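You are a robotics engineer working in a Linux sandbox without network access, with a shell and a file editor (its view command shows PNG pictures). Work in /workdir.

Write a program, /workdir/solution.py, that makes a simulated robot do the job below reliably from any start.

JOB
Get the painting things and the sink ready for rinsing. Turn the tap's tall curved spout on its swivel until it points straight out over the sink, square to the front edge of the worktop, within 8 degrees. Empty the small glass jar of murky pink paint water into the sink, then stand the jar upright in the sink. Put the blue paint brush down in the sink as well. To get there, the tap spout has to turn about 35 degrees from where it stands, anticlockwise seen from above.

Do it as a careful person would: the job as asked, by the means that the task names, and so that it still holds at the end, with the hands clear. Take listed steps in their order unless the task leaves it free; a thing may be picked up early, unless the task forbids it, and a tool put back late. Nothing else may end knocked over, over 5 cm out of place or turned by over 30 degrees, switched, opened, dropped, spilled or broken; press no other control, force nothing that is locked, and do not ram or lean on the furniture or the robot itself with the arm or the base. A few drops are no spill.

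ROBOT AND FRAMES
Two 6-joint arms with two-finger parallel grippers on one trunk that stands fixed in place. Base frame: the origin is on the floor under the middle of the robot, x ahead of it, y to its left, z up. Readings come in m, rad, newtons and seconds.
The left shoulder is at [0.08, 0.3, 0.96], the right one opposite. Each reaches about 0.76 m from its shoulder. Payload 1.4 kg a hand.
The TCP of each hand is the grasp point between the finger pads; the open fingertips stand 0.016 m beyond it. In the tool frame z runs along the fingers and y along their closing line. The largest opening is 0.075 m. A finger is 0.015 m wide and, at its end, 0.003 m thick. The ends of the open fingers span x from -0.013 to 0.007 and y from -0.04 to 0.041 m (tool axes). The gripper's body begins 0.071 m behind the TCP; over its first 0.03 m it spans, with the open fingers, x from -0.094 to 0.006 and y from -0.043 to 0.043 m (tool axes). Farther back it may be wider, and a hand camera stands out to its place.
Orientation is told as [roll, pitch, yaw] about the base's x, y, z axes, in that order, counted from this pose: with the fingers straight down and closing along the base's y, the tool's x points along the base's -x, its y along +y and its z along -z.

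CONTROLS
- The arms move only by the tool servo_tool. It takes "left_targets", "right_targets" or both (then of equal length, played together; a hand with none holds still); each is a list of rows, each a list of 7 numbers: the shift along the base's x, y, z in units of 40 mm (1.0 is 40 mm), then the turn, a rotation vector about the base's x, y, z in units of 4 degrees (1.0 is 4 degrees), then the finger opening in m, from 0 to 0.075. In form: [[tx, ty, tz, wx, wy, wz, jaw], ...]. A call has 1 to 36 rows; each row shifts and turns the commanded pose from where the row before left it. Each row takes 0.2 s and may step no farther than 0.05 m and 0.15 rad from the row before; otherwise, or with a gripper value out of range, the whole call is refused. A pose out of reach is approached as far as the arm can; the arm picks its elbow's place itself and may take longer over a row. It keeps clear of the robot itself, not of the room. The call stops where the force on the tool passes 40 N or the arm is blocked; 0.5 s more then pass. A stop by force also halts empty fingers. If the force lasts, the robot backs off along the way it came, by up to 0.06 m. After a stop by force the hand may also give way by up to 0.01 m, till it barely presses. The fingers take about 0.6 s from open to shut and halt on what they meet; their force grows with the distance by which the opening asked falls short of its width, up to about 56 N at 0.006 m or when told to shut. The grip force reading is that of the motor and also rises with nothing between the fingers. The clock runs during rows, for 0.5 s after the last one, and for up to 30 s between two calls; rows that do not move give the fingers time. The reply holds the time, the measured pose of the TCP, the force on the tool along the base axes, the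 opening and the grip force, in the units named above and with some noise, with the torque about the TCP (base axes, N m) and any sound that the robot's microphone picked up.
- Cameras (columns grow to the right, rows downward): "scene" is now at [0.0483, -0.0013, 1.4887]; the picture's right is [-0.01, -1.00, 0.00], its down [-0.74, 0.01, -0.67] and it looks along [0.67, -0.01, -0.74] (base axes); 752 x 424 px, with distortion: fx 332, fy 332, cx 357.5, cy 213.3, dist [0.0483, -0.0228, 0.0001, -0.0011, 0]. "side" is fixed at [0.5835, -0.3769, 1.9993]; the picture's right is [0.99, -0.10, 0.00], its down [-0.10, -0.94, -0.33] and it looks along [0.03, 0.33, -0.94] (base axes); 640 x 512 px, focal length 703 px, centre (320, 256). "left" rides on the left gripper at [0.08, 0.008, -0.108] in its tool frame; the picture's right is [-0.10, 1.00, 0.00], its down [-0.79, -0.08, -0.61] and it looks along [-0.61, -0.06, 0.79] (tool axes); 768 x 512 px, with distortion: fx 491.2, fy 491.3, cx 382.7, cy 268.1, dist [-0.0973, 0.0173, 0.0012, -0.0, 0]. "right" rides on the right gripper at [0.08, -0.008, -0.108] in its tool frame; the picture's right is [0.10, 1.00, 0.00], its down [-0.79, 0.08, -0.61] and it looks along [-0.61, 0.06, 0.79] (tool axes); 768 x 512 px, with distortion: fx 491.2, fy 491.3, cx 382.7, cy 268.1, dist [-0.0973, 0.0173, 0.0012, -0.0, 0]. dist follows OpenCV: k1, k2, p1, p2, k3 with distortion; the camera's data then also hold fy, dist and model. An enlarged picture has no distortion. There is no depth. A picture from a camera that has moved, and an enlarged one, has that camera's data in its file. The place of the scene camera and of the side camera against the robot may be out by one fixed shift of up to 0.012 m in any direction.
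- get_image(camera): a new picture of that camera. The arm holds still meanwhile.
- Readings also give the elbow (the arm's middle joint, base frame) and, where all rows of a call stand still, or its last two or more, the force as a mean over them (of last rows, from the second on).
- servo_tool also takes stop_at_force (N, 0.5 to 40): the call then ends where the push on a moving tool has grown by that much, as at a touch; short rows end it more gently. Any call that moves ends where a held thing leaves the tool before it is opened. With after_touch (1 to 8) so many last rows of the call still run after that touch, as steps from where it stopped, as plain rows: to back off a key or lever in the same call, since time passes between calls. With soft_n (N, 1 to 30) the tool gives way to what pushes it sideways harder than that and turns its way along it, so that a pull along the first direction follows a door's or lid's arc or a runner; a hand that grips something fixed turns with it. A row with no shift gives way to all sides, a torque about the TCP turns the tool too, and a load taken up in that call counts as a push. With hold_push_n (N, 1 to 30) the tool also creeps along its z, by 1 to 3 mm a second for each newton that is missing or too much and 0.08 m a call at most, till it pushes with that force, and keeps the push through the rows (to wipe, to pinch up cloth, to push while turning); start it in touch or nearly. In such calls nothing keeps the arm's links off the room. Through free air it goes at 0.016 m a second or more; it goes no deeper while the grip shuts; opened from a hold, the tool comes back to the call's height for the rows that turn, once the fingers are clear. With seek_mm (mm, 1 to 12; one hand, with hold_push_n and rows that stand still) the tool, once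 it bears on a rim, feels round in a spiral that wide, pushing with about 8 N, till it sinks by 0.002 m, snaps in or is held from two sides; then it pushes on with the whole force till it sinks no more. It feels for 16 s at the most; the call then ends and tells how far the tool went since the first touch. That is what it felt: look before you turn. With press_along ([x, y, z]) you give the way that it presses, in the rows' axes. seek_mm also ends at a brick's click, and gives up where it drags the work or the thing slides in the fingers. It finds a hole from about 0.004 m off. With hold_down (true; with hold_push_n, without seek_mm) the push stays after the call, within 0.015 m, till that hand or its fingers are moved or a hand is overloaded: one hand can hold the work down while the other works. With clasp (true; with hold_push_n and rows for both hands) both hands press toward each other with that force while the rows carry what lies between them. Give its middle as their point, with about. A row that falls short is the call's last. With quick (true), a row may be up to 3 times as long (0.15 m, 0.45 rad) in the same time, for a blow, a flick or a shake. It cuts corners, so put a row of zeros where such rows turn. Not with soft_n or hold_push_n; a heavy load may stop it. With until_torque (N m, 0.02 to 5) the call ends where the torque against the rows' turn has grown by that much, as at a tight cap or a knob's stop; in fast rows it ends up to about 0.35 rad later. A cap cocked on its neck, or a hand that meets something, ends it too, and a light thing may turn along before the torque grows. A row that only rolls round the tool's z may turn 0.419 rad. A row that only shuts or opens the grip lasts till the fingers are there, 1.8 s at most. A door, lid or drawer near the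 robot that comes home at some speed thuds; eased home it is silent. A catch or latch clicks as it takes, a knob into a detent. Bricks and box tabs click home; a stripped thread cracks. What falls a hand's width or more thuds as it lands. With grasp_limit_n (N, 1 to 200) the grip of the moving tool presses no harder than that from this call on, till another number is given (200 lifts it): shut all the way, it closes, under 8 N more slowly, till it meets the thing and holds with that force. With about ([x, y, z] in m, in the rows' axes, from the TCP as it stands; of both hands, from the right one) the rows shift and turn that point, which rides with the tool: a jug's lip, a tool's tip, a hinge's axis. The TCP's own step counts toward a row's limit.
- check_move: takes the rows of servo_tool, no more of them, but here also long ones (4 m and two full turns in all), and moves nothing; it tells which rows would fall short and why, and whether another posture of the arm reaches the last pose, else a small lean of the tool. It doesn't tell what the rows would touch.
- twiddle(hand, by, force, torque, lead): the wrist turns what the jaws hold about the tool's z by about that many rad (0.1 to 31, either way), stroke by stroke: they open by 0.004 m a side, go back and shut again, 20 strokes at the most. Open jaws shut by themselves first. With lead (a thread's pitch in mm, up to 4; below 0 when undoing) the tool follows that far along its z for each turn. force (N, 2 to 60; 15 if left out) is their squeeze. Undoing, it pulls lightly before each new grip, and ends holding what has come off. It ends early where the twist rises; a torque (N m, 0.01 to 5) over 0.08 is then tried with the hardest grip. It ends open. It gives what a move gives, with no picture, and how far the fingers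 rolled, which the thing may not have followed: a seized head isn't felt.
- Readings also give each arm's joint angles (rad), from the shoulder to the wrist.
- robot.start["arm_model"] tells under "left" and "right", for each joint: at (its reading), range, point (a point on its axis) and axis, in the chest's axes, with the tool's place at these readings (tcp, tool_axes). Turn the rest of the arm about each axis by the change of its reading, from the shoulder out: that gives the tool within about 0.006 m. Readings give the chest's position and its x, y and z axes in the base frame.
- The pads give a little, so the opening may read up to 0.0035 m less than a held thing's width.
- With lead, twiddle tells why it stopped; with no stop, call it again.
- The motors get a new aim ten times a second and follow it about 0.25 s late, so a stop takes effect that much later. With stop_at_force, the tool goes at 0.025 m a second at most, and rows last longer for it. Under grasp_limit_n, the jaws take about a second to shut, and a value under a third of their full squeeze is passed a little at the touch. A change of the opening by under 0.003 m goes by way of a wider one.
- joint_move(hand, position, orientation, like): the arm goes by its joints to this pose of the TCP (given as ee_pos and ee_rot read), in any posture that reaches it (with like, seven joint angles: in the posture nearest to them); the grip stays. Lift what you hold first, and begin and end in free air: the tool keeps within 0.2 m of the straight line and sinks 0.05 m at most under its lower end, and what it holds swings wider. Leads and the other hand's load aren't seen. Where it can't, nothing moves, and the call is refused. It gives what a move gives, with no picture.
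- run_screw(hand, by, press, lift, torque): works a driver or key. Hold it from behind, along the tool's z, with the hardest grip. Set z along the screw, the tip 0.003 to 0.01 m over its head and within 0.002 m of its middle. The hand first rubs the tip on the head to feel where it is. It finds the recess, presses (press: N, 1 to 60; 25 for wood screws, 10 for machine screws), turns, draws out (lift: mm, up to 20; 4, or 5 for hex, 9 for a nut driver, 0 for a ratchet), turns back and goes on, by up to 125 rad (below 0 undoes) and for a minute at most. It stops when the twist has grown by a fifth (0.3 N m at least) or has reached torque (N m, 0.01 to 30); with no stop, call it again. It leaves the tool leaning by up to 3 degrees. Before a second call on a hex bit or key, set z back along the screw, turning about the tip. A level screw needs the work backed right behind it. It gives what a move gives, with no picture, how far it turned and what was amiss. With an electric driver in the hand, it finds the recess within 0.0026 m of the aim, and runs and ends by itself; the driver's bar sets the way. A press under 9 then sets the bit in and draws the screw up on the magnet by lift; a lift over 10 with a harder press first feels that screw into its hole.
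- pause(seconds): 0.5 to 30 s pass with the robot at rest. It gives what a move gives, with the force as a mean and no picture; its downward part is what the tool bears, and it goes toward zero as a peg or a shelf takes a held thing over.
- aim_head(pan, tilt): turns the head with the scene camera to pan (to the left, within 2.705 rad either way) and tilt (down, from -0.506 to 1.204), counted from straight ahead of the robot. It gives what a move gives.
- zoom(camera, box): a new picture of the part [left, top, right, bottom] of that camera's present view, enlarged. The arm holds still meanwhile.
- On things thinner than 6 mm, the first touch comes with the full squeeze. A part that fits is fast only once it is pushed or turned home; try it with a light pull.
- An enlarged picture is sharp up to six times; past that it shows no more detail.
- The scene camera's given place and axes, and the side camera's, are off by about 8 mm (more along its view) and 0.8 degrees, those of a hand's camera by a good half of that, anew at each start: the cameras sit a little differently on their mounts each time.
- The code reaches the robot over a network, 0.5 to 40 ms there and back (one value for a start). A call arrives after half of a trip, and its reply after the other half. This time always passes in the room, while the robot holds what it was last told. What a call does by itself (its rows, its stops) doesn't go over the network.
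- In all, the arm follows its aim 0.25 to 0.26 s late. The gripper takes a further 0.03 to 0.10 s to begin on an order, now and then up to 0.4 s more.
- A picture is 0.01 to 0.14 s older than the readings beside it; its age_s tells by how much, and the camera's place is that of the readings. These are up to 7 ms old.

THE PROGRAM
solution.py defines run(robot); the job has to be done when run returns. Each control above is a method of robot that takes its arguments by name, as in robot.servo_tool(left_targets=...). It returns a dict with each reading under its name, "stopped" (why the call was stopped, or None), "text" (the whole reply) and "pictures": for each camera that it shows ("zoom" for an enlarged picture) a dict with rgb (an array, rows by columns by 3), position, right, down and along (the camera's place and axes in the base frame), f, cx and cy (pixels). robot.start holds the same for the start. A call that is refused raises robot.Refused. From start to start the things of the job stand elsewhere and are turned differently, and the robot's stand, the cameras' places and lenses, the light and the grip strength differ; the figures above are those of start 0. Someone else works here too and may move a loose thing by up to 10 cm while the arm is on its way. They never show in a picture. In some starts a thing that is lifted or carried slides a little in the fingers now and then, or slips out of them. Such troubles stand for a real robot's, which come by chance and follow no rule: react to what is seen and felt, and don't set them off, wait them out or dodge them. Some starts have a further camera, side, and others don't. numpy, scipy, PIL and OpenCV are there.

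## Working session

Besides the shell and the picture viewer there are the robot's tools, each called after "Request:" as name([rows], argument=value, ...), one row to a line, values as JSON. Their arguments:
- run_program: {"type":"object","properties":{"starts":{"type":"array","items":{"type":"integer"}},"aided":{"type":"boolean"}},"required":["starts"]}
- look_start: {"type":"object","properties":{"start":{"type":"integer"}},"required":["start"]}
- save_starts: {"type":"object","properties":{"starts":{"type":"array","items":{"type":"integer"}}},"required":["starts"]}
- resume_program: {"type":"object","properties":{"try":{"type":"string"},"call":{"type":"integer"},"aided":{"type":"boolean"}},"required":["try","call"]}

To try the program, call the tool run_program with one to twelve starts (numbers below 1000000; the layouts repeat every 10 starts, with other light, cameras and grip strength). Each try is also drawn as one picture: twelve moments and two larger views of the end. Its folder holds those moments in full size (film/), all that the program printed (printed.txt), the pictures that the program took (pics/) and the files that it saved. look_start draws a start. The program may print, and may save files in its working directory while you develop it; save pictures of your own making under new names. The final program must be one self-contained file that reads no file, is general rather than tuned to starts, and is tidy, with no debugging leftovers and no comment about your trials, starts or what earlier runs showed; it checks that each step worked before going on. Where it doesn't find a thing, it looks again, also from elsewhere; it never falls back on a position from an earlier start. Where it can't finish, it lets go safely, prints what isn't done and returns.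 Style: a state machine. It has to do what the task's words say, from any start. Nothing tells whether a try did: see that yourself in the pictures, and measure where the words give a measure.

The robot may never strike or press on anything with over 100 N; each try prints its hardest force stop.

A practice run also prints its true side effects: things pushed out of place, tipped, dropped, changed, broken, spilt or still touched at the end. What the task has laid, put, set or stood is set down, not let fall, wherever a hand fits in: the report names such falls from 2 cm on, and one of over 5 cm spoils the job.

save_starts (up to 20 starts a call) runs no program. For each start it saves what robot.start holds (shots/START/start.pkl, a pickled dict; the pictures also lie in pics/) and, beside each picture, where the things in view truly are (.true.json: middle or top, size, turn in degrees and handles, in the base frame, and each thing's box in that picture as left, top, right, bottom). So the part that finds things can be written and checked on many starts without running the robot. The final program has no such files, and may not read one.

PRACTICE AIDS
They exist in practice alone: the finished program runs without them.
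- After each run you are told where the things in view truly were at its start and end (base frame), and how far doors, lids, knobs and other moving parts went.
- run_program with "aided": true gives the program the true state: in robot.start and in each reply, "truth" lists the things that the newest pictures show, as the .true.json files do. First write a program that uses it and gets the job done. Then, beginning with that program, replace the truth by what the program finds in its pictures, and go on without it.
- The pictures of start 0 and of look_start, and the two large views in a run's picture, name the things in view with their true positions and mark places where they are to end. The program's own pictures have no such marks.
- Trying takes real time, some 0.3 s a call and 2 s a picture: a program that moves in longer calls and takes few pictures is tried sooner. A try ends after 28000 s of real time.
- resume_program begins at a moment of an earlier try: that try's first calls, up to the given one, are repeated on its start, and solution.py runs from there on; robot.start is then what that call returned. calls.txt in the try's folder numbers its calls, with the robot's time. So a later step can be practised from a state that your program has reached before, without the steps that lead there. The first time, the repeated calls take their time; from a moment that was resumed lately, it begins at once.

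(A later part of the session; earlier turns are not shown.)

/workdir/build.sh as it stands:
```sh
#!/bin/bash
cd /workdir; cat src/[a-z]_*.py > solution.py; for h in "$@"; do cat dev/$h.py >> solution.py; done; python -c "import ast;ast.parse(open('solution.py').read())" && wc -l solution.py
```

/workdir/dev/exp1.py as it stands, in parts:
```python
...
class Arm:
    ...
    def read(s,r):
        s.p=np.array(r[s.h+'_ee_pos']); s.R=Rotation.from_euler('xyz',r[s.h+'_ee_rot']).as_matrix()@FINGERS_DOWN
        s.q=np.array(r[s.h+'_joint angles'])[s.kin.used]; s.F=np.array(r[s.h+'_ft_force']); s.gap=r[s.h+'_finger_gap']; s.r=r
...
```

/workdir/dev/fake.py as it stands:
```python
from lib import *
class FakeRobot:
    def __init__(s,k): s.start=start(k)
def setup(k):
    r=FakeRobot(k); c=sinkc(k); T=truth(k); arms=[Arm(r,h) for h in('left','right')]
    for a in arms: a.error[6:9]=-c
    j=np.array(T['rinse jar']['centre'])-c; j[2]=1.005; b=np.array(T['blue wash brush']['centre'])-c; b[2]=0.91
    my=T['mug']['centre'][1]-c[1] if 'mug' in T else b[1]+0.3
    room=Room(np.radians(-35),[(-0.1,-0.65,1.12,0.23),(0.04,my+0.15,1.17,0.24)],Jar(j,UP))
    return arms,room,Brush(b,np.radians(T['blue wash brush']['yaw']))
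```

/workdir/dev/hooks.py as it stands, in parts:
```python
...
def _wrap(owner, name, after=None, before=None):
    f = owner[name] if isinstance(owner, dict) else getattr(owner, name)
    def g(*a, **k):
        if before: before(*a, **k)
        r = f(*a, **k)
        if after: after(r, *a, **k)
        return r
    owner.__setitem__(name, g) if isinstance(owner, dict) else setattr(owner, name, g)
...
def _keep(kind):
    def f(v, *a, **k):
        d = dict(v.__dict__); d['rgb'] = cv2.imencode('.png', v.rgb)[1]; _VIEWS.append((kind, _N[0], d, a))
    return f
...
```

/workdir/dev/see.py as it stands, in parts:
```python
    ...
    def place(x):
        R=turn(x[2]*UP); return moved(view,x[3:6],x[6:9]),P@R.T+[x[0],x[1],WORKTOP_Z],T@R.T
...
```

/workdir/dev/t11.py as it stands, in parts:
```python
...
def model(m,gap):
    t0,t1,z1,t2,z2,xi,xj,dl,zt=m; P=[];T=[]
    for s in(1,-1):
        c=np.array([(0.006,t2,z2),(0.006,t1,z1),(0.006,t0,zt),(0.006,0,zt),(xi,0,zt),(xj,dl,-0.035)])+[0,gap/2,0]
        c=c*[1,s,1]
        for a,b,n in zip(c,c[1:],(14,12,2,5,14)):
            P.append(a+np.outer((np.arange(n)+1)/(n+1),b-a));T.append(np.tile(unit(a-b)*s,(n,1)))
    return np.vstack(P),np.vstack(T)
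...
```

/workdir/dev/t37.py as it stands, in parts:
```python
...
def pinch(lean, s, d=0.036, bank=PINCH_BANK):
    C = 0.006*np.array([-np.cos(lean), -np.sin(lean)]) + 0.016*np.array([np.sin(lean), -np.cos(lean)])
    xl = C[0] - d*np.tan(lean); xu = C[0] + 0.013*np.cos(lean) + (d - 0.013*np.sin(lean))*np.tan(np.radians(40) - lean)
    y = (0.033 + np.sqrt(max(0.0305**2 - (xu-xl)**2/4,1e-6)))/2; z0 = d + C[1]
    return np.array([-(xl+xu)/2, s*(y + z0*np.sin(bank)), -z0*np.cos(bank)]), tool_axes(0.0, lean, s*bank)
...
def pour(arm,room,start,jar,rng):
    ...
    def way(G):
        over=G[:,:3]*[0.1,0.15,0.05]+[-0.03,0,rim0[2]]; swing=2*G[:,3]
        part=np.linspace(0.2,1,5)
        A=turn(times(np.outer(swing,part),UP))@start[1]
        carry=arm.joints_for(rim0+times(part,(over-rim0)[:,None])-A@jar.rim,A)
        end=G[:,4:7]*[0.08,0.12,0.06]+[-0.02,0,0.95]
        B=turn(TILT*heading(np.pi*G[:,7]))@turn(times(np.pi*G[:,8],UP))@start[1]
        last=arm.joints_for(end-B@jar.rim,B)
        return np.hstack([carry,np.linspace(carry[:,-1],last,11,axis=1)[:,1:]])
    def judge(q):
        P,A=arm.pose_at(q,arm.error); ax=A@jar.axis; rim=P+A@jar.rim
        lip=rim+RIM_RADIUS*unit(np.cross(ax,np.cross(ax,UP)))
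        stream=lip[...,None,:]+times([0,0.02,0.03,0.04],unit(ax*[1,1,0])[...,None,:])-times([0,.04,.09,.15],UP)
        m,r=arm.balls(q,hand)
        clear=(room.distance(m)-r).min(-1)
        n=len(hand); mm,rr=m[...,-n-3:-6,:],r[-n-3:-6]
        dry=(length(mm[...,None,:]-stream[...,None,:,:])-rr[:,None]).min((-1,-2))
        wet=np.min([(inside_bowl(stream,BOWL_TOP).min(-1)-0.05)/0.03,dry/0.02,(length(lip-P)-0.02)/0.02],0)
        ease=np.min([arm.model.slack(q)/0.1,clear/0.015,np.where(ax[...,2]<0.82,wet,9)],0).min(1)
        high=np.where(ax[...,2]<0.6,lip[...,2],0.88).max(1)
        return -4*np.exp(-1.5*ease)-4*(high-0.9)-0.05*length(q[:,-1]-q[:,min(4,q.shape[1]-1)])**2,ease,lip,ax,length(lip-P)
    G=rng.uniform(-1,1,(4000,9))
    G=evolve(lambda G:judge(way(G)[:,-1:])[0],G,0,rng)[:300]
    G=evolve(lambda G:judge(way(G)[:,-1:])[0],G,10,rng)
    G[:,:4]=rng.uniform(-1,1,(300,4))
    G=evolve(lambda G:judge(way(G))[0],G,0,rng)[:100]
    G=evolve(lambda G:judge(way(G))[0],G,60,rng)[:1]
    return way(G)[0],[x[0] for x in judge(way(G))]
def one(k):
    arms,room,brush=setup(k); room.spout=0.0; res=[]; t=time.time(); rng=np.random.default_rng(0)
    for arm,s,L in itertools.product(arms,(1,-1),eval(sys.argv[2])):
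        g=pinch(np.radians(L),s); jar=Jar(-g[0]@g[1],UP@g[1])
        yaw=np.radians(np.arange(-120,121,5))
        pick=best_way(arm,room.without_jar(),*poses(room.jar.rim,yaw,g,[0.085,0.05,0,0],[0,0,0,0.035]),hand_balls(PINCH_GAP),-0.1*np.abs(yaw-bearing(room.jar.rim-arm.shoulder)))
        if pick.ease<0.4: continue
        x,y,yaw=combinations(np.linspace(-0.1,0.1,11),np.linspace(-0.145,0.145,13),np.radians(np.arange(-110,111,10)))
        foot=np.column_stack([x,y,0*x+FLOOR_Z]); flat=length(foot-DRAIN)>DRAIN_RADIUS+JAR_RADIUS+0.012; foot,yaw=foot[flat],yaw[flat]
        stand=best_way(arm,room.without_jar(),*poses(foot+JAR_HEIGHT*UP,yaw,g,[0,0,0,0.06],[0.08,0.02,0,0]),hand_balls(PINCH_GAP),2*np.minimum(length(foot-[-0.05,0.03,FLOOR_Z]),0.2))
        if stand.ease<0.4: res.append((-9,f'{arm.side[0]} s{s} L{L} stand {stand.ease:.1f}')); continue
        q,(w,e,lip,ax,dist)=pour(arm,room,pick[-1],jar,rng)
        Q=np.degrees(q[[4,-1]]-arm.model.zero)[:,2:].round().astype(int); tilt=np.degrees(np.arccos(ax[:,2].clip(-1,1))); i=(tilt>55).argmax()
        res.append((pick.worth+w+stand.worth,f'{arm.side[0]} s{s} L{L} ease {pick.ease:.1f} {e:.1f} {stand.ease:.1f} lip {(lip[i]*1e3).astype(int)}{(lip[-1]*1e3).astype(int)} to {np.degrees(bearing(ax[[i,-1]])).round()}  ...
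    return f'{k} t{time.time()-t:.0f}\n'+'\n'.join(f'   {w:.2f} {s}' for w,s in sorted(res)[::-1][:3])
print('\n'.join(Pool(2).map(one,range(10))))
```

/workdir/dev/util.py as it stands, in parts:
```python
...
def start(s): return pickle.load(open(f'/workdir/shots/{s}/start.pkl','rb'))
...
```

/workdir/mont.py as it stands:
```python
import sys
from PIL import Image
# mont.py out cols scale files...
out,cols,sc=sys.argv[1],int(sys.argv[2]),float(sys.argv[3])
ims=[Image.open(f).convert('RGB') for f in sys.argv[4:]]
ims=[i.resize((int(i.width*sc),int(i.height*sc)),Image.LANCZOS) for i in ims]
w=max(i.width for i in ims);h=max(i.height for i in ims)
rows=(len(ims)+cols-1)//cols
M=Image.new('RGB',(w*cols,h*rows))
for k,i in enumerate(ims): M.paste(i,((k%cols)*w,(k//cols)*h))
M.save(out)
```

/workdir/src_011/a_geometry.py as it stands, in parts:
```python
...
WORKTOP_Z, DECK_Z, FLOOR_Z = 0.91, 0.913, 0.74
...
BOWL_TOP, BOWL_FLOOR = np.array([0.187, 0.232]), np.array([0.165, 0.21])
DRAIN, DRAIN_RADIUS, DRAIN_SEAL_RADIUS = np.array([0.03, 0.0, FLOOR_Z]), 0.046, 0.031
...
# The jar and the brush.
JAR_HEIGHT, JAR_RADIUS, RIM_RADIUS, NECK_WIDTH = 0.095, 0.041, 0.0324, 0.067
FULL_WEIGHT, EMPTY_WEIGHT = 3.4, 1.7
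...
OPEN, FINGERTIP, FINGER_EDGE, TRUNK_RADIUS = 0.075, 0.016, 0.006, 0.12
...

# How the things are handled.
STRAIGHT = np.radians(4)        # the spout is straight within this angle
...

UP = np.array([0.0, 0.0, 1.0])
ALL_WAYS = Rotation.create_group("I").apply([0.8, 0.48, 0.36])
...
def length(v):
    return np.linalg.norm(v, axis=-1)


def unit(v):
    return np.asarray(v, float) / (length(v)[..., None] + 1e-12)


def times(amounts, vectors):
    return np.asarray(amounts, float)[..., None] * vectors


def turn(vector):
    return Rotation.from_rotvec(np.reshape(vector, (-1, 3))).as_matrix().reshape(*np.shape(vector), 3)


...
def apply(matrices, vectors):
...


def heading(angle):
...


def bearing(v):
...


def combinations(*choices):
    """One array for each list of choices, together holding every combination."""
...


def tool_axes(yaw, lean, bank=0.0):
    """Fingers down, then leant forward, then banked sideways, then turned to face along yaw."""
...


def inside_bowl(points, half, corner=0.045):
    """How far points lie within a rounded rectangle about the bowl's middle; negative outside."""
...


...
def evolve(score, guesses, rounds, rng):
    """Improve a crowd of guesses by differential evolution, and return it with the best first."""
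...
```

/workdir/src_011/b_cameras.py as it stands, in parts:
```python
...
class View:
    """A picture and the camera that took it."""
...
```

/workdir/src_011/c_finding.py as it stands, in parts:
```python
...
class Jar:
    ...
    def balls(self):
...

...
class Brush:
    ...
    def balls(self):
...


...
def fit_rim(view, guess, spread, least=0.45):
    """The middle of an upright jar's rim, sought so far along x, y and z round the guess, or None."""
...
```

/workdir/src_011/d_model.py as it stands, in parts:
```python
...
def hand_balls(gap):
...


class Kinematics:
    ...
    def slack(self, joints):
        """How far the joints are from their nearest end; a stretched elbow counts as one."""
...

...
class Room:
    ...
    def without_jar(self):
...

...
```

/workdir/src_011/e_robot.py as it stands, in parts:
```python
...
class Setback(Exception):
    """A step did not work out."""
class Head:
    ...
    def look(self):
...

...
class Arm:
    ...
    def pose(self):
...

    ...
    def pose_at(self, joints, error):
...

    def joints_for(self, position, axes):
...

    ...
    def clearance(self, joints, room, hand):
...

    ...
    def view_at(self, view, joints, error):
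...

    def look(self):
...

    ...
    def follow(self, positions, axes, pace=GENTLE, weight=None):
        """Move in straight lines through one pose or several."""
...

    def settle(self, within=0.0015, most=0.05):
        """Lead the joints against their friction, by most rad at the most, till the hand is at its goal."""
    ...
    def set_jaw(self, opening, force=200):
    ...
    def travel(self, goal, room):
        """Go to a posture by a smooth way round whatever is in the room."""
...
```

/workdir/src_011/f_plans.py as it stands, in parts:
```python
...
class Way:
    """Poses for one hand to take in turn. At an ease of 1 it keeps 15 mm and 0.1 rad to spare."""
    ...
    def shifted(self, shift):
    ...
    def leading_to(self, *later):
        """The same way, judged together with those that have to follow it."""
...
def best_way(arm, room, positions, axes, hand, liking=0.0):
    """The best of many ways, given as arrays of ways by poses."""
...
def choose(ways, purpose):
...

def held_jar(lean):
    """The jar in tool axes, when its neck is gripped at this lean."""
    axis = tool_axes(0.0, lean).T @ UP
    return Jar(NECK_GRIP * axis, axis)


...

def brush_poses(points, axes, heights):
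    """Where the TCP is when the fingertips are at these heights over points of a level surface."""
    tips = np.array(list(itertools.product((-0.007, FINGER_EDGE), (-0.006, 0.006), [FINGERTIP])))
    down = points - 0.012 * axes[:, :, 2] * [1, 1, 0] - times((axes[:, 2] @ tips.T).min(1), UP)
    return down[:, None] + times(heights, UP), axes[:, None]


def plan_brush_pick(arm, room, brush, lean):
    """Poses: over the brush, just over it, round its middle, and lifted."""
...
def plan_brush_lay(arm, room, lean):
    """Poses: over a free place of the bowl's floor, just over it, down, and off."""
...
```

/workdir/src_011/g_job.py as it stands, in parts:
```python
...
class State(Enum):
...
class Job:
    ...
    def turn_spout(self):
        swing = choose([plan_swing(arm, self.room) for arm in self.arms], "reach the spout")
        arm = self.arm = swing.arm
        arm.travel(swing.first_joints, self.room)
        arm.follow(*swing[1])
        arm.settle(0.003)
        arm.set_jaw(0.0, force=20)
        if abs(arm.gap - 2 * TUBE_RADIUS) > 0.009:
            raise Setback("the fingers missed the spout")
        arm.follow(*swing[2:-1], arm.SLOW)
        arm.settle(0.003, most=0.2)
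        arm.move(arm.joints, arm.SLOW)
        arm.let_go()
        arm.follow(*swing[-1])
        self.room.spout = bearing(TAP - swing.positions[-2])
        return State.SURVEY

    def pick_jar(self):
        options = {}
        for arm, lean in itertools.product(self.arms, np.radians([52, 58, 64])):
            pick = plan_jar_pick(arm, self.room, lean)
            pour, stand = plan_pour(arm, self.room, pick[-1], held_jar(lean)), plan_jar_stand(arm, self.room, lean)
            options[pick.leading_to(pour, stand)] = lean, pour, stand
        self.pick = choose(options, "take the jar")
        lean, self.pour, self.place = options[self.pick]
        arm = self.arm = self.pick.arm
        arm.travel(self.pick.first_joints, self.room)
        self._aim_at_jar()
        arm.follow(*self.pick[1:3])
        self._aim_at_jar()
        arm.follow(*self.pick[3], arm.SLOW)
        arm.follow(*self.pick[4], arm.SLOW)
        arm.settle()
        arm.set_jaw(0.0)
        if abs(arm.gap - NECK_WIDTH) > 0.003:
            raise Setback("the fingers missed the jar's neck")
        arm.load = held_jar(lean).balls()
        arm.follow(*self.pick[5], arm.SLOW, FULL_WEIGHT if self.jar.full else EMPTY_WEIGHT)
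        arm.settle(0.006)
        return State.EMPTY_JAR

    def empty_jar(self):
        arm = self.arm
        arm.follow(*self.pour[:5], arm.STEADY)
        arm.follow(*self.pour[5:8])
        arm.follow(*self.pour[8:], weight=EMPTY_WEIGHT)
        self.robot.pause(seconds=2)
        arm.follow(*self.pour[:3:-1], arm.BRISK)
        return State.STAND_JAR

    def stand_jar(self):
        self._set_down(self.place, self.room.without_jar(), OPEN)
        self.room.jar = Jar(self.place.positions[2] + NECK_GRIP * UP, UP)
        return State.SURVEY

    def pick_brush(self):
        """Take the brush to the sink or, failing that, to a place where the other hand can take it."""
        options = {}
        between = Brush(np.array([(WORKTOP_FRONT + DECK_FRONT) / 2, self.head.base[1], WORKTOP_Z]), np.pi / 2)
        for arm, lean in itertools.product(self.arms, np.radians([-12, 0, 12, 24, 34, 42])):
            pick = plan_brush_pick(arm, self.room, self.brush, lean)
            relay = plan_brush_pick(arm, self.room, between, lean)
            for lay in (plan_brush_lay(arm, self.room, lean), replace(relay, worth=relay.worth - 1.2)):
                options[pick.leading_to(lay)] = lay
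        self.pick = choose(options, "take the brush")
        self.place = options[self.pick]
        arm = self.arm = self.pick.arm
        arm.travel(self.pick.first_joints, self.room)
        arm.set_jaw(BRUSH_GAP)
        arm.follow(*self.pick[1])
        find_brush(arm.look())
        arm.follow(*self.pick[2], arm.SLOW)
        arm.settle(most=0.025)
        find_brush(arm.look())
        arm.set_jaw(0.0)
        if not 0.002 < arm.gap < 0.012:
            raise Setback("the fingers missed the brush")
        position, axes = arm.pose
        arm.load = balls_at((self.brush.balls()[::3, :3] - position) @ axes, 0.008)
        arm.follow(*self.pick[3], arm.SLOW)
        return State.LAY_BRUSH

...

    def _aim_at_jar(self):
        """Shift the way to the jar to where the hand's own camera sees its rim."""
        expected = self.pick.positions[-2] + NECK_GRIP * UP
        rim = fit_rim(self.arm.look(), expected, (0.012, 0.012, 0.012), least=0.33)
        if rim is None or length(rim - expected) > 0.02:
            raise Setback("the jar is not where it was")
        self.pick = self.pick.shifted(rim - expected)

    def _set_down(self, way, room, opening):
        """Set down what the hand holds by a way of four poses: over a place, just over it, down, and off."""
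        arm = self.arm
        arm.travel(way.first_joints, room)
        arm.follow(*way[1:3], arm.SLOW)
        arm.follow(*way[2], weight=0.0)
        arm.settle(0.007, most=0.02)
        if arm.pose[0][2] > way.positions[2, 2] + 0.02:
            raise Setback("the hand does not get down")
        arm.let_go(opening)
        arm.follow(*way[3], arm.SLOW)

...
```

```bash
cd /workdir/dev; python - <<'EOF'
s=open('t37.py').read()
s=s.replace("A=turn(times(np.outer(swing,part),UP))@start[1]","A=turn(times(part,0.4*np.c_[G[:,9:11],0*swing][:,None]))@turn(times(np.outer(swing,part),UP))@start[1]")
s=s.replace("(4000,9)","(4000,11)").replace("G[:,:4]=rng.uniform(-1,1,(300,4))","G[:,[0,1,2,3,9,10]]=rng.uniform(-1,1,(300,6))*0.7").replace("ax[...,2]<0.82","ax[...,2]<0.92").replace("G,60,rng","G,100,rng")
open('t38.py','w').write(s)
EOF
OMP_NUM_THREADS=1 python t38.py 115 '(35,40)' | sed 's/  */ /g'
```

```text
0 t7
 -1.02 r s-1 L40 ease 3.6 1.0 2.8 lip [-104 -23 851][-74 4 849] to [ -84. -104.] maxtilt 115 d [41.6 47.5] q [31 96 64 56][ 15 96 -74 69] stand [-80 145]
 -1.03 r s1 L40 ease 3.6 0.9 3.4 lip [-104 -84 885][-73 -60 909] to [ 91. 114.] maxtilt 115 d [39.2 43.8] q [ 26 96 -61 -47][ 22 96 73 -64] stand [ -80 -145]
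 -1.10 r s1 L35 ease 3.6 0.9 3.0 lip [-101 -78 882][-72 -81 909] to [ 91. 109.] maxtilt 115 d [38.5 42.3] q [ 23 96 -59 -43][ 21 95 77 -57] stand [ -79 -145]
1 t7
 -0.58 r s1 L35 ease 3.6 1.5 3.1 lip [-50 13 968][-91 64 869] to [-83. -91.] maxtilt 115 d [63.6 49.8] q [ 40 64 -25 35][ 65 44 -79 109] stand [ -79 -145]
 -0.62 r s1 L40 ease 3.6 1.1 3.6 lip [-97 -44 850][-70 -81 819] to [ 80. 104.] maxtilt 115 d [43.3 47.9] q [ 41 95 -52 -53][ 38 93 73 -56] stand [ -80 -145]
 -0.70 r s-1 L40 ease 3.6 1.2 2.5 lip [-100 16 847][-65 62 840] to [ -85. -116.] maxtilt 115 d [44.9 52.8] q [36 95 63 50][ 43 95 -76 66] stand [ 19 -120]
2 t7
 -1.28 r s-1 L40 ease 3.6 0.8 2.3 lip [-105 -61 867][-94 -15 881] to [-79. -94.] maxtilt 115 d [38.9 46.1] q [19 95 58 49][ 22 92 -74 70] stand [ 0 -96]
 -1.59 r s-1 L35 ease 3.6 0.7 2.7 lip [-112 -49 908][-109 49 902] to [-85. -89.] maxtilt 115 d [38.7 47. ] q [29 97 40 59][ 21 88 -78 75] stand [-100 -24]
 -1.64 r s1 L40 ease 3.6 0.7 2.9 lip [-109 -72 903][-92 -86 954] to [ 99. 118.] maxtilt 115 d [34.7 40.7] q [ 21 85 -61 -29][ 24 97 73 -60] stand [ -20 -145]
3 t7
 -0.61 r s1 L35 ease 3.6 1.4 3.0 lip [-75 -30 943][-95 37 902] to [-83. -90.] maxtilt 115 d [62.7 50.6] q [32 61 -8 23][ 30 73 -80 99] stand [ -79 -145]
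 -0.65 r s-1 L40 ease 3.6 1.4 3.4 lip [-29 -90 940][-52 -20 874] to [79. 90.] maxtilt 115 d [62.5 52.3] q [ 18 62 3 -37][ 17 59 76 -110] stand [-80 145]
 -0.87 r s1 L40 ease 3.6 1.0 3.4 lip [-102 -54 852][-66 -60 852] to [ 87. 110.] maxtilt 115 d [41.4 48.2] q [ 30 96 -63 -52][ 17 95 74 -71] stand [ -80 -145]
4 t10
 -2.60 l s1 L40 ease 3.6 0.3 2.4 lip [-101 46 863][-116 25 879] to [76. 73.] maxtilt 115 d [34. 36.2] q [12 92 51 65][ 23 74 -73 66] stand [-100 24]
 -3.07 l s-1 L40 ease 3.6 0.4 1.1 lip [-95 105 925][-106 71 939] to [-108. -114.] maxtilt 115 d [28.7 28.9] q [ 11 96 -43 -31][ 13 83 77 -51] stand [-20 145]
 -4.37 l s1 L35 ease 3.6 0.1 1.6 lip [ 24 0 984][ 94 81 986] to [141. 142.] maxtilt 115 d [30.4 21.6] q [36 37 28 12][ 20 -31 19 79] stand [-99 24]
5 t7
 -1.23 r s-1 L40 ease 3.6 0.8 2.3 lip [-107 -54 862][-94 -15 879] to [-83. -93.] maxtilt 115 d [40.6 45.2] q [22 97 61 69][ 23 90 -73 70] stand [ 0 -96]
 -1.45 r s1 L35 ease 3.6 0.8 2.7 lip [-103 -95 905][-94 -45 944] to [101. 117.] maxtilt 115 d [35.8 37.1] q [ 19 97 -54 -43][ 18 94 78 -52] stand [ -79 -145]
 -1.52 r s-1 L35 ease 3.6 0.8 2.7 lip [-104 -40 878][-105 10 900] to [-80. -80.] maxtilt 115 d [37. 37.5] q [26 97 55 59][ 26 80 -78 59] stand [-100 -24]
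6 t7
 -0.21 r s1 L40 ease 3.6 1.7 3.8 lip [-51 35 880][-85 87 824] to [-69. -72.] maxtilt 115 d [57.7 53.2] q [45 70 26 37][ 45 55 -78 91] stand [ 40 -120]
 -0.65 r s-1 L35 ease 3.6 1.3 2.5 lip [-48 -84 922][-74 -82 875] to [74. 92.] maxtilt 115 d [63. 49.5] q [ 50 48 10 -20][ 44 71 80 -93] stand [ 19 -120]
 -0.68 r s1 L35 ease 3.6 1.1 3.8 lip [-98 -35 872][-67 -75 876] to [ 87. 112.] maxtilt 115 d [42.7 48.6] q [ 32 95 -55 -45][ 45 95 78 -55] stand [ 19 -120]
7 t10
 -2.05 r s-1 L40 ease 3.6 0.6 2.7 lip [-99 -83 903][-75 -84 933] to [-76. -87.] maxtilt 115 d [33.5 40. ] q [14 98 53 37][ 13 83 -72 76] stand [-80 -24]
 -2.33 r s-1 L35 ease 3.6 0.6 1.6 lip [-117 -87 921][-98 -61 941] to [-80. -86.] maxtilt 115 d [35.9 43.3] q [18 98 40 56][ 18 86 -77 74] stand [-99 -24]
 -2.72 r s1 L40 ease 3.6 0.5 1.1 lip [ -86 -106 912][-83 -71 931] to [114. 125.] maxtilt 115 d [30.6 35.6] q [ 12 99 -42 -26][ 14 79 73 -70] stand [ -20 -145]
8 t7
 -1.26 r s-1 L40 ease 3.6 0.9 2.3 lip [-97 -43 844][-81 -6 840] to [-77. -90.] maxtilt 115 d [37.5 42.6] q [28 96 61 44][ 14 84 -73 70] stand [ 0 -96]
 -1.42 r s1 L40 ease 3.6 0.8 2.8 lip [-103 -96 910][-82 -68 926] to [100. 123.] maxtilt 115 d [35.8 42.7] q [ 17 97 -54 -31][ 19 96 73 -65] stand [ -20 -145]
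 -1.72 r s1 L35 ease 3.6 0.7 2.8 lip [-103 -98 933][-87 -30 963] to [105. 131.] maxtilt 115 d [36.1 46. ] q [ 18 97 -47 -26][ 18 98 78 -71] stand [ -79 -145]
9 t7
 -0.37 r s1 L35 ease 3.6 1.5 3.8 lip [-73 61 883][-82 62 865] to [-67. -82.] maxtilt 115 d [54.9 49.5] q [35 78 37 46][ 43 69 -80 95] stand [ 19 -120]
 -0.49 r s1 L40 ease 3.6 1.2 3.8 lip [-53 70 888][-95 54 805] to [-70. -77.] maxtilt 115 d [58.1 53.1] q [45 63 9 59][ 54 48 -78 91] stand [ 40 -120]
 -0.73 r s-1 L40 ease 3.6 1.1 2.5 lip [-99 -8 859][-78 35 861] to [ -80. -107.] maxtilt 115 d [43.5 49.9] q [30 95 60 50][ 46 95 -74 60] stand [ 19 -120]
```

```bash
cd /workdir/dev; python - <<'EOF'
s=open('t38.py').read()
s=s.replace("(length(lip-P)-0.02)/0.02","(length(lip-P)-0.045)/0.01").replace("[-0.02,0,0.95]","[-0.02,0,1.05]").replace("-4*(high-0.9)","-3*(high-0.9)")
open('t39.py','w').write(s)
EOF
OMP_NUM_THREADS=1 python t39.py 115 '(40,)' | sed 's/  */ /g'
```

```text
0 t3
 -0.86 r s1 L40 ease 3.6 1.4 3.4 lip [ 36 116 1057][ 88 133 1054] to [-136. -139.] maxtilt 115 d [68.5 68.2] q [18 61 10 62][ 17 -34 23 110] stand [ -80 -145]
 -1.02 r s-1 L40 ease 3.6 1.4 2.8 lip [ 46 -123 1036][ 88 -101 1030] to [165. 168.] maxtilt 115 d [68.3 67.7] q [ 30 76 -30 -71][ 46 -49 -36 -110] stand [-80 145]
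 -9.00 l s1 L40 stand -1.5
1 t3
 -0.81 r s1 L40 ease 3.6 1.2 3.6 lip [ -6 -20 997][-39 18 976] to [-91. -82.] maxtilt 115 d [63.4 56.8] q [ 33 59 -12 50][ 39 52 -81 104] stand [ -80 -145]
 -0.95 r s-1 L40 ease 3.6 1.5 2.5 lip [ 41 -69 1049][ 77 -134 1033] to [161. 164.] maxtilt 115 d [68.4 67.3] q [ 46 64 -27 -77][ 65 -58 -44 -109] stand [ 19 -120]
2 t3
 -0.94 r s1 L40 ease 3.6 1.4 2.9 lip [ 2 64 1053][ 10 137 1050] to [-133. -137.] maxtilt 115 d [68.5 67.8] q [21 60 7 59][ 42 -45 32 110] stand [ -20 -145]
 -1.08 r s-1 L40 ease 3.6 1.5 2.3 lip [ 44 -107 1033][ 76 -127 1022] to [165. 168.] maxtilt 115 d [68.4 68. ] q [ 24 81 -12 -62][ 52 -54 -28 -109] stand [ 0 -96]
3 t3
 -0.96 r s1 L40 ease 3.6 1.4 3.4 lip [ 30 102 1028][ 53 56 1031] to [-154. -164.] maxtilt 115 d [68.4 67.6] q [37 84 12 54][ 62 -57 36 110] stand [ -80 -145]
 -0.99 r s-1 L40 ease 3.6 1.5 3.4 lip [ 50 -127 1038][ 86 -109 1026] to [143. 154.] maxtilt 115 d [68.4 68. ] q [ 24 75 -2 -59][ 44 -49 -29 -110] stand [-80 145]
 -9.00 l s1 L40 stand -1.5
4 t7
 -1.22 l s1 L40 ease 3.6 1.4 2.4 lip [ 49 120 1033][ 90 109 1018] to [-172. -172.] maxtilt 115 d [68.5 68.2] q [ 30 68 -14 -55][ 30 -44 -23 -110] stand [-100 24]
 -1.81 l s-1 L40 ease 3.6 1.3 1.1 lip [ -16 -40 1049][ -33 -136 1049] to [124. 121.] maxtilt 115 d [68.5 68.4] q [24 52 4 54][ 29 -45 23 105] stand [-20 145]
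 -3.18 r s-1 L40 ease 0.5 1.3 2.4 lip [ -13 -34 1029][ -57 59 1024] to [-171. -150.] maxtilt 115 d [68.6 67.1] q [ 30 63 -9 -49][ 62 -56 -45 -111] stand [-100 -24]
5 t3
 -0.93 r s1 L40 ease 3.6 1.4 2.9 lip [ 9 35 1041][ 22 105 1036] to [-142. -141.] maxtilt 115 d [68.5 67.8] q [32 70 19 61][ 44 -48 33 109] stand [ -20 -145]
 -1.07 r s-1 L40 ease 3.6 1.4 2.3 lip [ 42 -96 1047][ 80 -125 1037] to [163. 158.] maxtilt 115 d [68.5 68.4] q [ 27 64 -15 -64][ 48 -55 -17 -108] stand [ 0 -96]
 -9.00 l s1 L40 stand 0.1
6 t3
 -0.83 r s1 L40 ease 3.6 1.5 3.8 lip [ 36 89 1047][ 80 121 1035] to [-148. -144.] maxtilt 115 d [68.3 68.1] q [49 60 27 75][ 64 -60 25 109] stand [ 40 -120]
 -0.95 r s-1 L40 ease 3.6 1.5 2.5 lip [ 52 -91 1019][ 78 -116 1015] to [164. 160.] maxtilt 115 d [68.2 67.8] q [ 46 78 -36 -79][ 72 -65 -32 -109] stand [ 19 -120]
7 t7
 -1.20 r s-1 L40 ease 3.6 1.4 2.7 lip [ 33 -122 1056][ 92 -120 1050] to [ 177. -172.] maxtilt 115 d [68.6 67.5] q [ 18 66 -12 -60][ 21 -35 -42 -108] stand [-80 -24]
 -1.54 l s1 L40 ease 2.3 1.2 2.4 lip [ -17 -23 1028][ -65 -139 1034] to [163. 153.] maxtilt 115 d [68.6 67.8] q [ 19 68 -28 -56][ 46 -50 -35 -108] stand [-100 24]
 -1.62 r s1 L40 ease 3.6 1.4 1.1 lip [ -7 11 1054][ -17 128 1048] to [-124. -123.] maxtilt 115 d [68.5 68.2] q [22 59 2 59][ 25 -38 24 109] stand [ -20 -145]
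8 t3
 -1.06 r s-1 L40 ease 3.6 1.5 2.3 lip [ 49 -127 1037][ 80 -113 1031] to [166. 167.] maxtilt 115 d [68.3 68.1] q [ 24 81 -21 -68][ 49 -53 -26 -109] stand [ 0 -96]
 -1.07 r s1 L40 ease 3.6 1.2 2.8 lip [ 23 34 1035][ 49 70 1030] to [-146. -152.] maxtilt 115 d [68.6 67.4] q [36 54 16 52][ 35 -42 41 110] stand [ -20 -145]
9 t3
 -0.82 r s1 L40 ease 3.6 1.5 3.8 lip [ 56 83 1039][ 79 105 1010] to [-153. -159.] maxtilt 115 d [68.4 67.5] q [41 57 24 75][ 64 -61 40 109] stand [ 40 -120]
 -1.04 r s-1 L40 ease 3.6 1.3 2.5 lip [ 72 101 1015][ 79 119 1003] to [156. 169.] maxtilt 115 d [68.6 68.3] q [ 45 53 21 -39][ 65 -65 -20 -110] stand [ 19 -120]
```

```bash
cd /workdir; P=runs/013_start7/pics; python mont.py v/a.png 3 0.6 $P/055_right.png $P/074_right.png $P/095_right.png $P/098_right.png $P/100_right.png $P/101_zoom.png; cd dev; python -c "
import sys; sys.argv=['',115]
exec(open('t37.py').read().split('def poses')[0]); print(pinch(np.radians(40),1)[0]*1e3, pinch(np.radians(40),1)[1]*100)"
```

```text
[  4.4  33.1 -19.2] [[-76.6   0.   64.3]
 [ 16.6  96.6  19.8]
 [-62.1  25.9 -74. ]]
```

View /workdir/v/a.png

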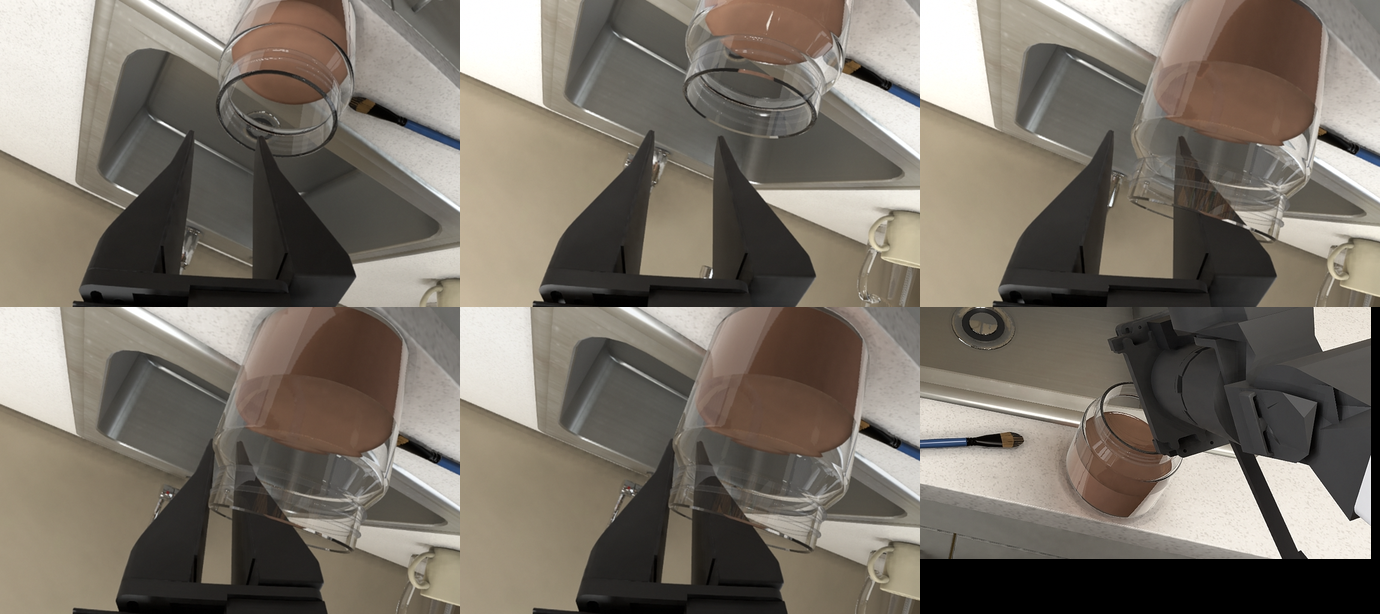

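```bash
cd /workdir; python - <<'EOF'
import re
p='src/a_geometry.py'; s=open(p).read()
s=s.replace("JAR_HEIGHT, JAR_RADIUS, RIM_RADIUS, NECK_WIDTH = 0.095, 0.041, 0.0324, 0.067","JAR_HEIGHT, JAR_RADIUS, RIM_RADIUS = 0.095, 0.041, 0.0324")
a=s.index("# How the things are handled."); b=s.index("UP = np.array")
s=s[:a]+'''# How the things are handled. The jar is wider than the jaws, so its wall is pinched from above.
STRAIGHT = np.radians(4)        # the spout is straight within this angle
PINCH_LEAN = np.radians(40)     # the fingers lean forward by this angle, for the sake of reach
PINCH_BANK = np.radians(15)     # and outward by this one, along the jar's shoulder
PINCH_DEPTH = 0.03              # their tips go so far under the rim
PINCH_GAP = 0.036               # and pass the wall with this opening
CARRY_Z = 1.035                 # the height of the rim on the way to the sink
POUR_TILT = np.radians(117)     # at this tilt the jar's shoulder runs dry as well
BRUSH_GAP = 0.028               # the fingers go round the brush with this opening

'''+s[b:]
open(p,'w').write(s)
p='src/f_plans.py'; s=open(p).read()
a=s.index("def held_jar(lean)"); b=s.index("def brush_poses")
s=s[:a]+'''def pinch_poses(rims, yaw, side, heights, lean=PINCH_LEAN):
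    """Poses astride a jar's left (side 1) or right (-1) wall, with the fingertips at heights over the rim."""
    tips = [0.013, side * 0.028, 0] + times(heights, [0, -side * np.tan(PINCH_BANK), 1])
    axes = tool_axes(yaw, lean, side * PINCH_BANK)
    return rims + apply(turn(times(yaw, UP)), tips) - FINGERTIP * axes[..., 2], axes


def pinched_jar(side):
    """The jar in tool axes."""
    position, axes = pinch_poses(0.0, 0.0, side, -PINCH_DEPTH)
    return Jar(-position @ axes, UP @ axes)


def plan_jar_pick(arm, room, side):
    """Poses: looking down on the rim, just over it, astride the wall, and lifted."""
    rim, yaw = room.jar.rim, np.radians(np.arange(-120, 121, 5))
    poses = pinch_poses(rim + times([0, 0, 0, CARRY_Z - rim[2]], UP), yaw[:, None], side,
                        [0.035, 0.018, -PINCH_DEPTH, -PINCH_DEPTH], PINCH_LEAN * np.array([0.55, 1, 1, 1]))
    liking = -0.1 * np.abs(yaw - bearing(rim - arm.shoulder))
    return best_way(arm, room.without_jar(), *poses, hand_balls(PINCH_GAP), liking)


def plan_pour(arm, room, pick, side):
    """Poses: five that carry the jar from its pick over the bowl, and ten that tip it away from the fingers."""
    room, jar, rng = room.without_jar(), pinched_jar(side), np.random.default_rng(0)
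    hand, (position, axes) = np.vstack([hand_balls(0.01), jar.balls()]), pick[-1]

    def way(guesses):
        """A guess gives the rim's place and the swing before and after tipping, and a skew of the lip."""
        over, end = np.moveaxis(guesses[:, :8].reshape(-1, 2, 4) * [0.1, 0.15, 0.05, 1.5] + [0, 0, CARRY_Z, 0], 1, 0)
        part = np.linspace(0.2, 1, 5)
        rims = times(1 - part, position + axes @ jar.rim) + times(part, over[:, None, :3])
        upright = turn(times(np.outer(over[:, 3], part), UP)) @ axes
        carry = arm.joints_for(rims - upright @ jar.rim, upright)
        hinge = heading(bearing(axes @ jar.rim) + np.pi / 2 + 0.5 * guesses[:, 8])
        tipped = turn(times(end[:, 3], UP)) @ turn(POUR_TILT * hinge) @ axes
        tip = np.linspace(carry[:, -1], arm.joints_for(end[:, :3] - tipped @ jar.rim, tipped), 11, axis=1)
        return np.hstack([carry, tip[:, 1:]])

    def judge(joints):
        positions, turned = arm.pose_at(joints, arm.error)
        mouth = turned @ jar.axis
        lip = positions + turned @ jar.rim + RIM_RADIUS * unit(np.cross(mouth, np.cross(mouth, UP)))
        aim = np.minimum(inside_bowl(lip, BOWL_TOP), inside_bowl(lip + 0.06 * mouth, BOWL_TOP))
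        pouring = np.minimum((aim - 0.05) / 0.035, (length(lip - positions) - 0.05) / 0.007)
        ease = np.min([arm.model.slack(joints) / 0.1, arm.clearance(joints, room, hand) / 0.015,
                       np.where(mouth[..., 2] < 0.9, pouring, np.inf)], axis=(0, 2))
        height = np.average(lip[..., 2], axis=1, weights=np.exp(-4 * mouth[..., 2] ** 2))
        return ease, -4 * np.exp(-1.5 * ease) - 4 * (height - CARRY_Z) - 0.05 * np.ptp(joints, axis=1).sum(1)

    guesses = rng.uniform(-1, 1, (1500, 9))
    for rounds, keep in ((0, 150), (30, 70), (50, 1)):
        guesses = evolve(lambda crowd: judge(way(crowd))[1], guesses, rounds, rng)[:keep]
    return Way(arm, *arm.pose_at(way(guesses)[0], arm.error), *np.ravel(judge(way(guesses))))


def plan_jar_stand(arm, room, side):
    """Poses: over a spot of the bowl's floor that leaves room for the brush, just over it, down, and off."""
    x, y, yaw = combinations(np.linspace(-0.09, 0.1, 9), np.linspace(-0.14, 0.14, 13),
                             np.radians(np.arange(-110, 111, 10)))
    foot = np.column_stack([x, y, 0 * x + FLOOR_Z])
    flat = length(foot - DRAIN) > DRAIN_RADIUS + JAR_RADIUS + 0.014
    poses = pinch_poses(foot[flat, None] + times(JAR_HEIGHT + np.array([0.08, 0.025, 0, 0]), UP), yaw[flat, None],
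                        side, [-PINCH_DEPTH] * 3 + [0.03])
    liking = 2 * np.minimum(length(foot[flat] - [-0.05, 0.03, FLOOR_Z]), 0.2)
    return best_way(arm, room.without_jar(), *poses, hand_balls(PINCH_GAP), liking)


'''+s[b:]
open(p,'w').write(s)
EOF
cd dev; cat > t40.py <<'EOF'
from fake import *
import sys,time
from multiprocessing import Pool
def one(k):
    arms,room,brush=setup(k); room.spout=0.0; res=[]; t=time.time()
    for arm,s in itertools.product(arms,(1,-1)):
        jar=pinched_jar(s); pick=plan_jar_pick(arm,room,s); stand=plan_jar_stand(arm,room,s)
        if min(pick.ease,stand.ease)<0.4: continue
        P=plan_pour(arm,room,pick,s); q=arm.joints_for(*P[:]); ax=P.axes@jar.axis; lip=P.positions+P.axes@jar.rim+RIM_RADIUS*unit(np.cross(ax,np.cross(ax,UP)))
        Q=np.degrees(q[[4,-1]]-arm.model.zero)[:,2:].round().astype(int); tilt=np.degrees(np.arccos(ax[:,2].clip(-1,1))); i=(tilt>55).argmax()
        rim=stand.positions[2]+stand.axes[2]@jar.rim
        r2=replace(room,jar=Jar(rim,UP))
        b=max((plan_brush_pick(a,r2,brush,l).leading_to(plan_brush_lay(a,r2,l)) for a in arms for l in np.radians([-12,0,12,24,34,42])),key=lambda w:w.worth)
        b2=max(plan_brush_lay(a,r2,l).ease for a in arms for l in np.radians([12,24,34,42]))
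        res.append((pick.worth+P.worth+stand.worth,f'{arm.side[0]} s{s} ease {pick.ease:.1f} {P.ease:.1f} {stand.ease:.1f} lip {(lip[i]*1e3).astype(int)}{(lip[-1]*1e3).astype(int)} to {np.degrees(bearing(ax[[i,-1]])).round()} i{i} q {Q[0]}{Q[1]} stand {(rim[:2]*1e3).astype(int)} brush {b.arm.side[0]} {b.ease:.1f} {b.worth:.1f} {b2:.1f}'))
    return f'{k} t{time.time()-t:.0f}\n'+'\n'.join(f'   {w:.2f} {s}' for w,s in sorted(res)[::-1][:3])
print('\n'.join(Pool(2).map(one,range(10))))
EOF
OMP_NUM_THREADS=1 python t40.py | sed 's/  */ /g'
```

```text
0 t4
 -0.54 r s1 ease 3.7 1.6 3.7 lip [ 14 98 1064][ 69 113 1038] to [-142. -143.] i9 q [34 78 10 34][ 37 -50 26 107] stand [ -66 -140] brush r 2.1 -1.1 2.6
 -0.65 r s-1 ease 3.7 1.7 3.0 lip [ 26 -113 1064][ 61 -116 1041] to [165. 167.] i9 q [ 29 85 -19 -45][ 58 -59 -35 -106] stand [-90 140] brush r 2.6 -0.9 3.0
1 t4
 -0.46 r s1 ease 3.6 1.7 3.4 lip [ 31 100 1049][ 65 111 1029] to [-163. -167.] i9 q [40 90 32 66][ 71 -65 46 108] stand [ 28 -140] brush r 2.7 -0.3 3.5
 -0.58 r s-1 ease 3.6 1.6 2.7 lip [ 50 -81 1056][ 65 -105 1033] to [159. 167.] i10 q [ 56 71 4 -19][ 71 -64 -45 -108] stand [ 28 -116] brush r 2.7 -0.3 3.5
2 t4
 -0.69 r s1 ease 3.7 1.5 2.6 lip [ 28 -82 1046][ 32 -106 1036] to [-158. -176.] i10 q [ 29 84 -22 -3][ 61 -58 54 109] stand [ -18 -140] brush r 1.8 -0.7 1.9
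 -0.83 r s-1 ease 3.6 1.5 2.0 lip [ 49 -99 1057][ 65 -117 1038] to [173. 172.] i10 q [ 46 72 -3 -26][ 49 -65 -31 -96] stand [ 5 -116] brush r 1.8 -0.7 2.4
3 t4
 -0.57 r s1 ease 3.7 1.5 3.7 lip [ 44 114 1048][ 76 113 1024] to [-155. -160.] i10 q [47 73 11 35][ 46 -54 36 107] stand [ -66 -140] brush r 1.3 -1.9 3.0
 -0.73 r s-1 ease 3.7 1.4 3.7 lip [ 26 -99 1041][ 78 -118 1022] to [160. 159.] i9 q [ 36 88 -32 -65][ 42 -56 -36 -103] stand [-66 140] brush r 1.3 -1.9 3.0
4 t4
 -1.25 l s1 ease 3.7 1.2 2.1 lip [ 14 33 1030][ 51 86 1033] to [ 179. -180.] i10 q [36 78 24 7][ 45 -59 -28 -101] stand [-90 0] brush l 1.2 -1.7 1.6
 -1.77 l s-1 ease 3.7 1.2 1.1 lip [ -33 -61 1022][ -49 -117 1037] to [127. 131.] i11 q [ 44 83 -32 -21][ 47 -51 34 111] stand [-18 140] brush l 1.8 -1.1 2.1
5 t4
 -0.66 r s1 ease 3.7 1.7 2.6 lip [ -5 64 1057][ -12 99 1048] to [-140. -146.] i10 q [ 27 82 -14 6][ 58 -58 41 106] stand [ -18 -140] brush l 0.5 -2.8 1.9
 -0.97 r s-1 ease 3.6 1.2 2.0 lip [ 5 73 1029][ 47 67 1011] to [-170. -168.] i9 q [ 19 80 -14 -39][ 37 -50 -38 -108] stand [ 5 -116] brush l 0.5 -2.8 2.5
6 t4
 -0.50 r s1 ease 3.5 1.6 3.4 lip [ 44 111 1049][ 75 94 1029] to [-147. -156.] i10 q [57 71 -9 13][ 67 -63 36 109] stand [ 28 -140] brush r 2.6 -0.3 3.5
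 -0.60 r s-1 ease 3.6 1.6 2.7 lip [ 52 -113 1050][ 73 -117 1036] to [156. 164.] i10 q [ 56 71 11 -10][ 73 -65 -38 -109] stand [ 52 -116] brush r 2.6 -0.3 3.5
7 t4
 -0.92 r s-1 ease 3.7 1.6 2.1 lip [ 48 -96 1031][ 73 -110 1029] to [169. 170.] i11 q [45 92 34 26][ 40 -53 -21 -108] stand [-90 -23] brush l 1.5 -1.4 1.6
 -1.43 r s1 ease 3.7 1.5 1.1 lip [ -20 21 1049][ -33 70 1053] to [-127. -127.] i10 q [ 25 82 -17 3][ 54 -56 25 108] stand [ -18 -140] brush l 1.7 -0.7 2.1
8 t4
 -0.66 r s1 ease 3.6 1.6 2.6 lip [ -5 59 1052][ -39 105 1052] to [-138. -137.] i10 q [22 81 -3 20][ 69 -64 32 107] stand [ -18 -140] brush r 1.4 -0.9 1.9
 -0.70 r s-1 ease 3.6 1.8 2.0 lip [ 47 -114 1052][ 66 -107 1026] to [171. 179.] i10 q [ 35 79 8 -14][ 52 -57 -39 -108] stand [ 5 -116] brush r 1.4 -0.9 2.5
9 t4
 -0.57 r s-1 ease 3.5 1.5 2.7 lip [ 28 -104 1055][ 74 -103 1009] to [168. 179.] i9 q [ 58 74 -19 -45][ 67 -65 -53 -109] stand [ 52 -116] brush r 3.4 -0.2 3.5
 -0.68 r s1 ease 3.5 1.2 3.4 lip [ 48 109 1032][ 82 87 1003] to [-152. -164.] i10 q [66 64 -6 16][ 62 -64 45 107] stand [ 28 -140] brush r 3.4 -0.2 3.5
```

```bash
cd /workdir; python - <<'EOF'
p='src/g_job.py'; s=open(p).read()
a=s.index("    def pick_jar(self):"); b=s.index("    def pick_brush(self):")
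s=s[:a]+'''    def pick_jar(self):
        options = {}
        for arm, side in itertools.product(self.arms, (1, -1)):
            pick, stand = plan_jar_pick(arm, self.room, side), plan_jar_stand(arm, self.room, side)
            if pick.leading_to(stand).ease > 0:
                pour = plan_pour(arm, self.room, pick, side)
                options[pick.leading_to(pour, stand)] = pinched_jar(side), pour, stand
        self.pick = choose(options, "take the jar")
        self.held, self.pour, self.place = options[self.pick]
        arm = self.arm = self.pick.arm
        arm.set_jaw(PINCH_GAP)
        arm.travel(self.pick.first_joints, self.room)
        rim = fit_rim(arm.look(), self.jar.rim, (0.015, 0.015, 0.008))
        if rim is None or length(rim - self.jar.rim) > 0.025:
            raise Setback("the jar is not where it was")
        self.pick = self.pick.shifted(rim - self.jar.rim)
        arm.follow(*self.pick[1], arm.STEADY)
        arm.follow(*self.pick[2], arm.SLOW)
        arm.settle(0.002, most=0.03)
        arm.set_jaw(0.0)
        if not 0.006 < arm.gap < 0.015:
            raise Setback("the fingers missed the jar's wall")
        arm.load = self.held.balls()
        arm.follow(*self.pick[3], arm.SLOW, FULL_WEIGHT if self.jar.full else EMPTY_WEIGHT)
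        arm.settle(0.006)
        return State.EMPTY_JAR

    def empty_jar(self):
        arm = self.arm
        arm.follow(*self.pour[:5], arm.STEADY)
        arm.follow(*self.pour[5:9])
        arm.follow(*self.pour[9:], arm.STEADY, EMPTY_WEIGHT)
        self.robot.pause(seconds=2)
        arm.follow(*self.pour[:3:-1], arm.BRISK)
        return State.STAND_JAR

    def stand_jar(self):
        self._set_down(self.place, self.room.without_jar(), PINCH_GAP)
        position, axes = self.place[2]
        self.room.jar = Jar(position + axes @ self.held.rim, UP)
        return State.SURVEY

'''+s[b:]
a=s.index("    def _aim_at_jar(self):"); b=s.index("    def _set_down(")
s=s[:a]+s[b:]
s=s.replace("""        arm = self.arm = swing.arm
""","""        arm = self.arm = swing.arm
        arm.set_jaw(OPEN)
""")
open(p,'w').write(s)
EOF
cat > dev/hooks_hold.py <<'EOF'

def _held(r, a, *x, **k):
    j = _JOB[0]
    if len(a.load) == 2 or (a.jaw in (PINCH_GAP, 0) and getattr(j, 'held', None) and not j.jar is None and not j.jar.in_sink and a.pose[0][2] < 1.0):
        rep = a.robot.get_image(camera=a.side); p, R = a.pose
        v = a.view_at(View(rep['pictures'][a.side]), a.joints, a.error)
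        _keep('held')(v, p, R, j.held.rim, j.held.axis, a.gap)
        for t in rep.get('truth', []):
            if 'jar' in t['name']:
                U = tool_axes(0.0, PINCH_LEAN, np.sign(j.held.axis[1]) * PINCH_BANK)
                c = np.array(t['centre']) - _SINK[0]
                print('      TRUE', c * 1e3, 'rel', U @ ((c - p) @ R - j.held.rim + JAR_HEIGHT / 2 * j.held.axis) * 1e3, 'tilt', t.get('tilt'), round(np.degrees(np.arccos((R @ j.held.axis)[2]))), 'yaw', t['yaw'], f'gap {a.gap*1e3:.1f}', {k: v for k, v in t.items() if k not in ('centre', 'tilt', 'yaw', 'name', 'size', 'box', 'box_px')})
    elif len(a.load) > 2:
        _keep('heldbrush')(a.look(), *a.pose)
_JOB = []; _SINK = []
def _begin(j):
    _JOB.append(j)
    _SINK.extend(np.array([*t['top'][:2], 0]) for t in j.robot.start.get('truth', []) if t['name'] == 'sink bowl inside')
_wrap(Job, 'run', before=_begin)
_wrap(Arm, 'move', _held)
_wrap(Arm, 'set_jaw', _held)
EOF
bash build.sh hooks hooks_hold
```

```text
1412 solution.py
```

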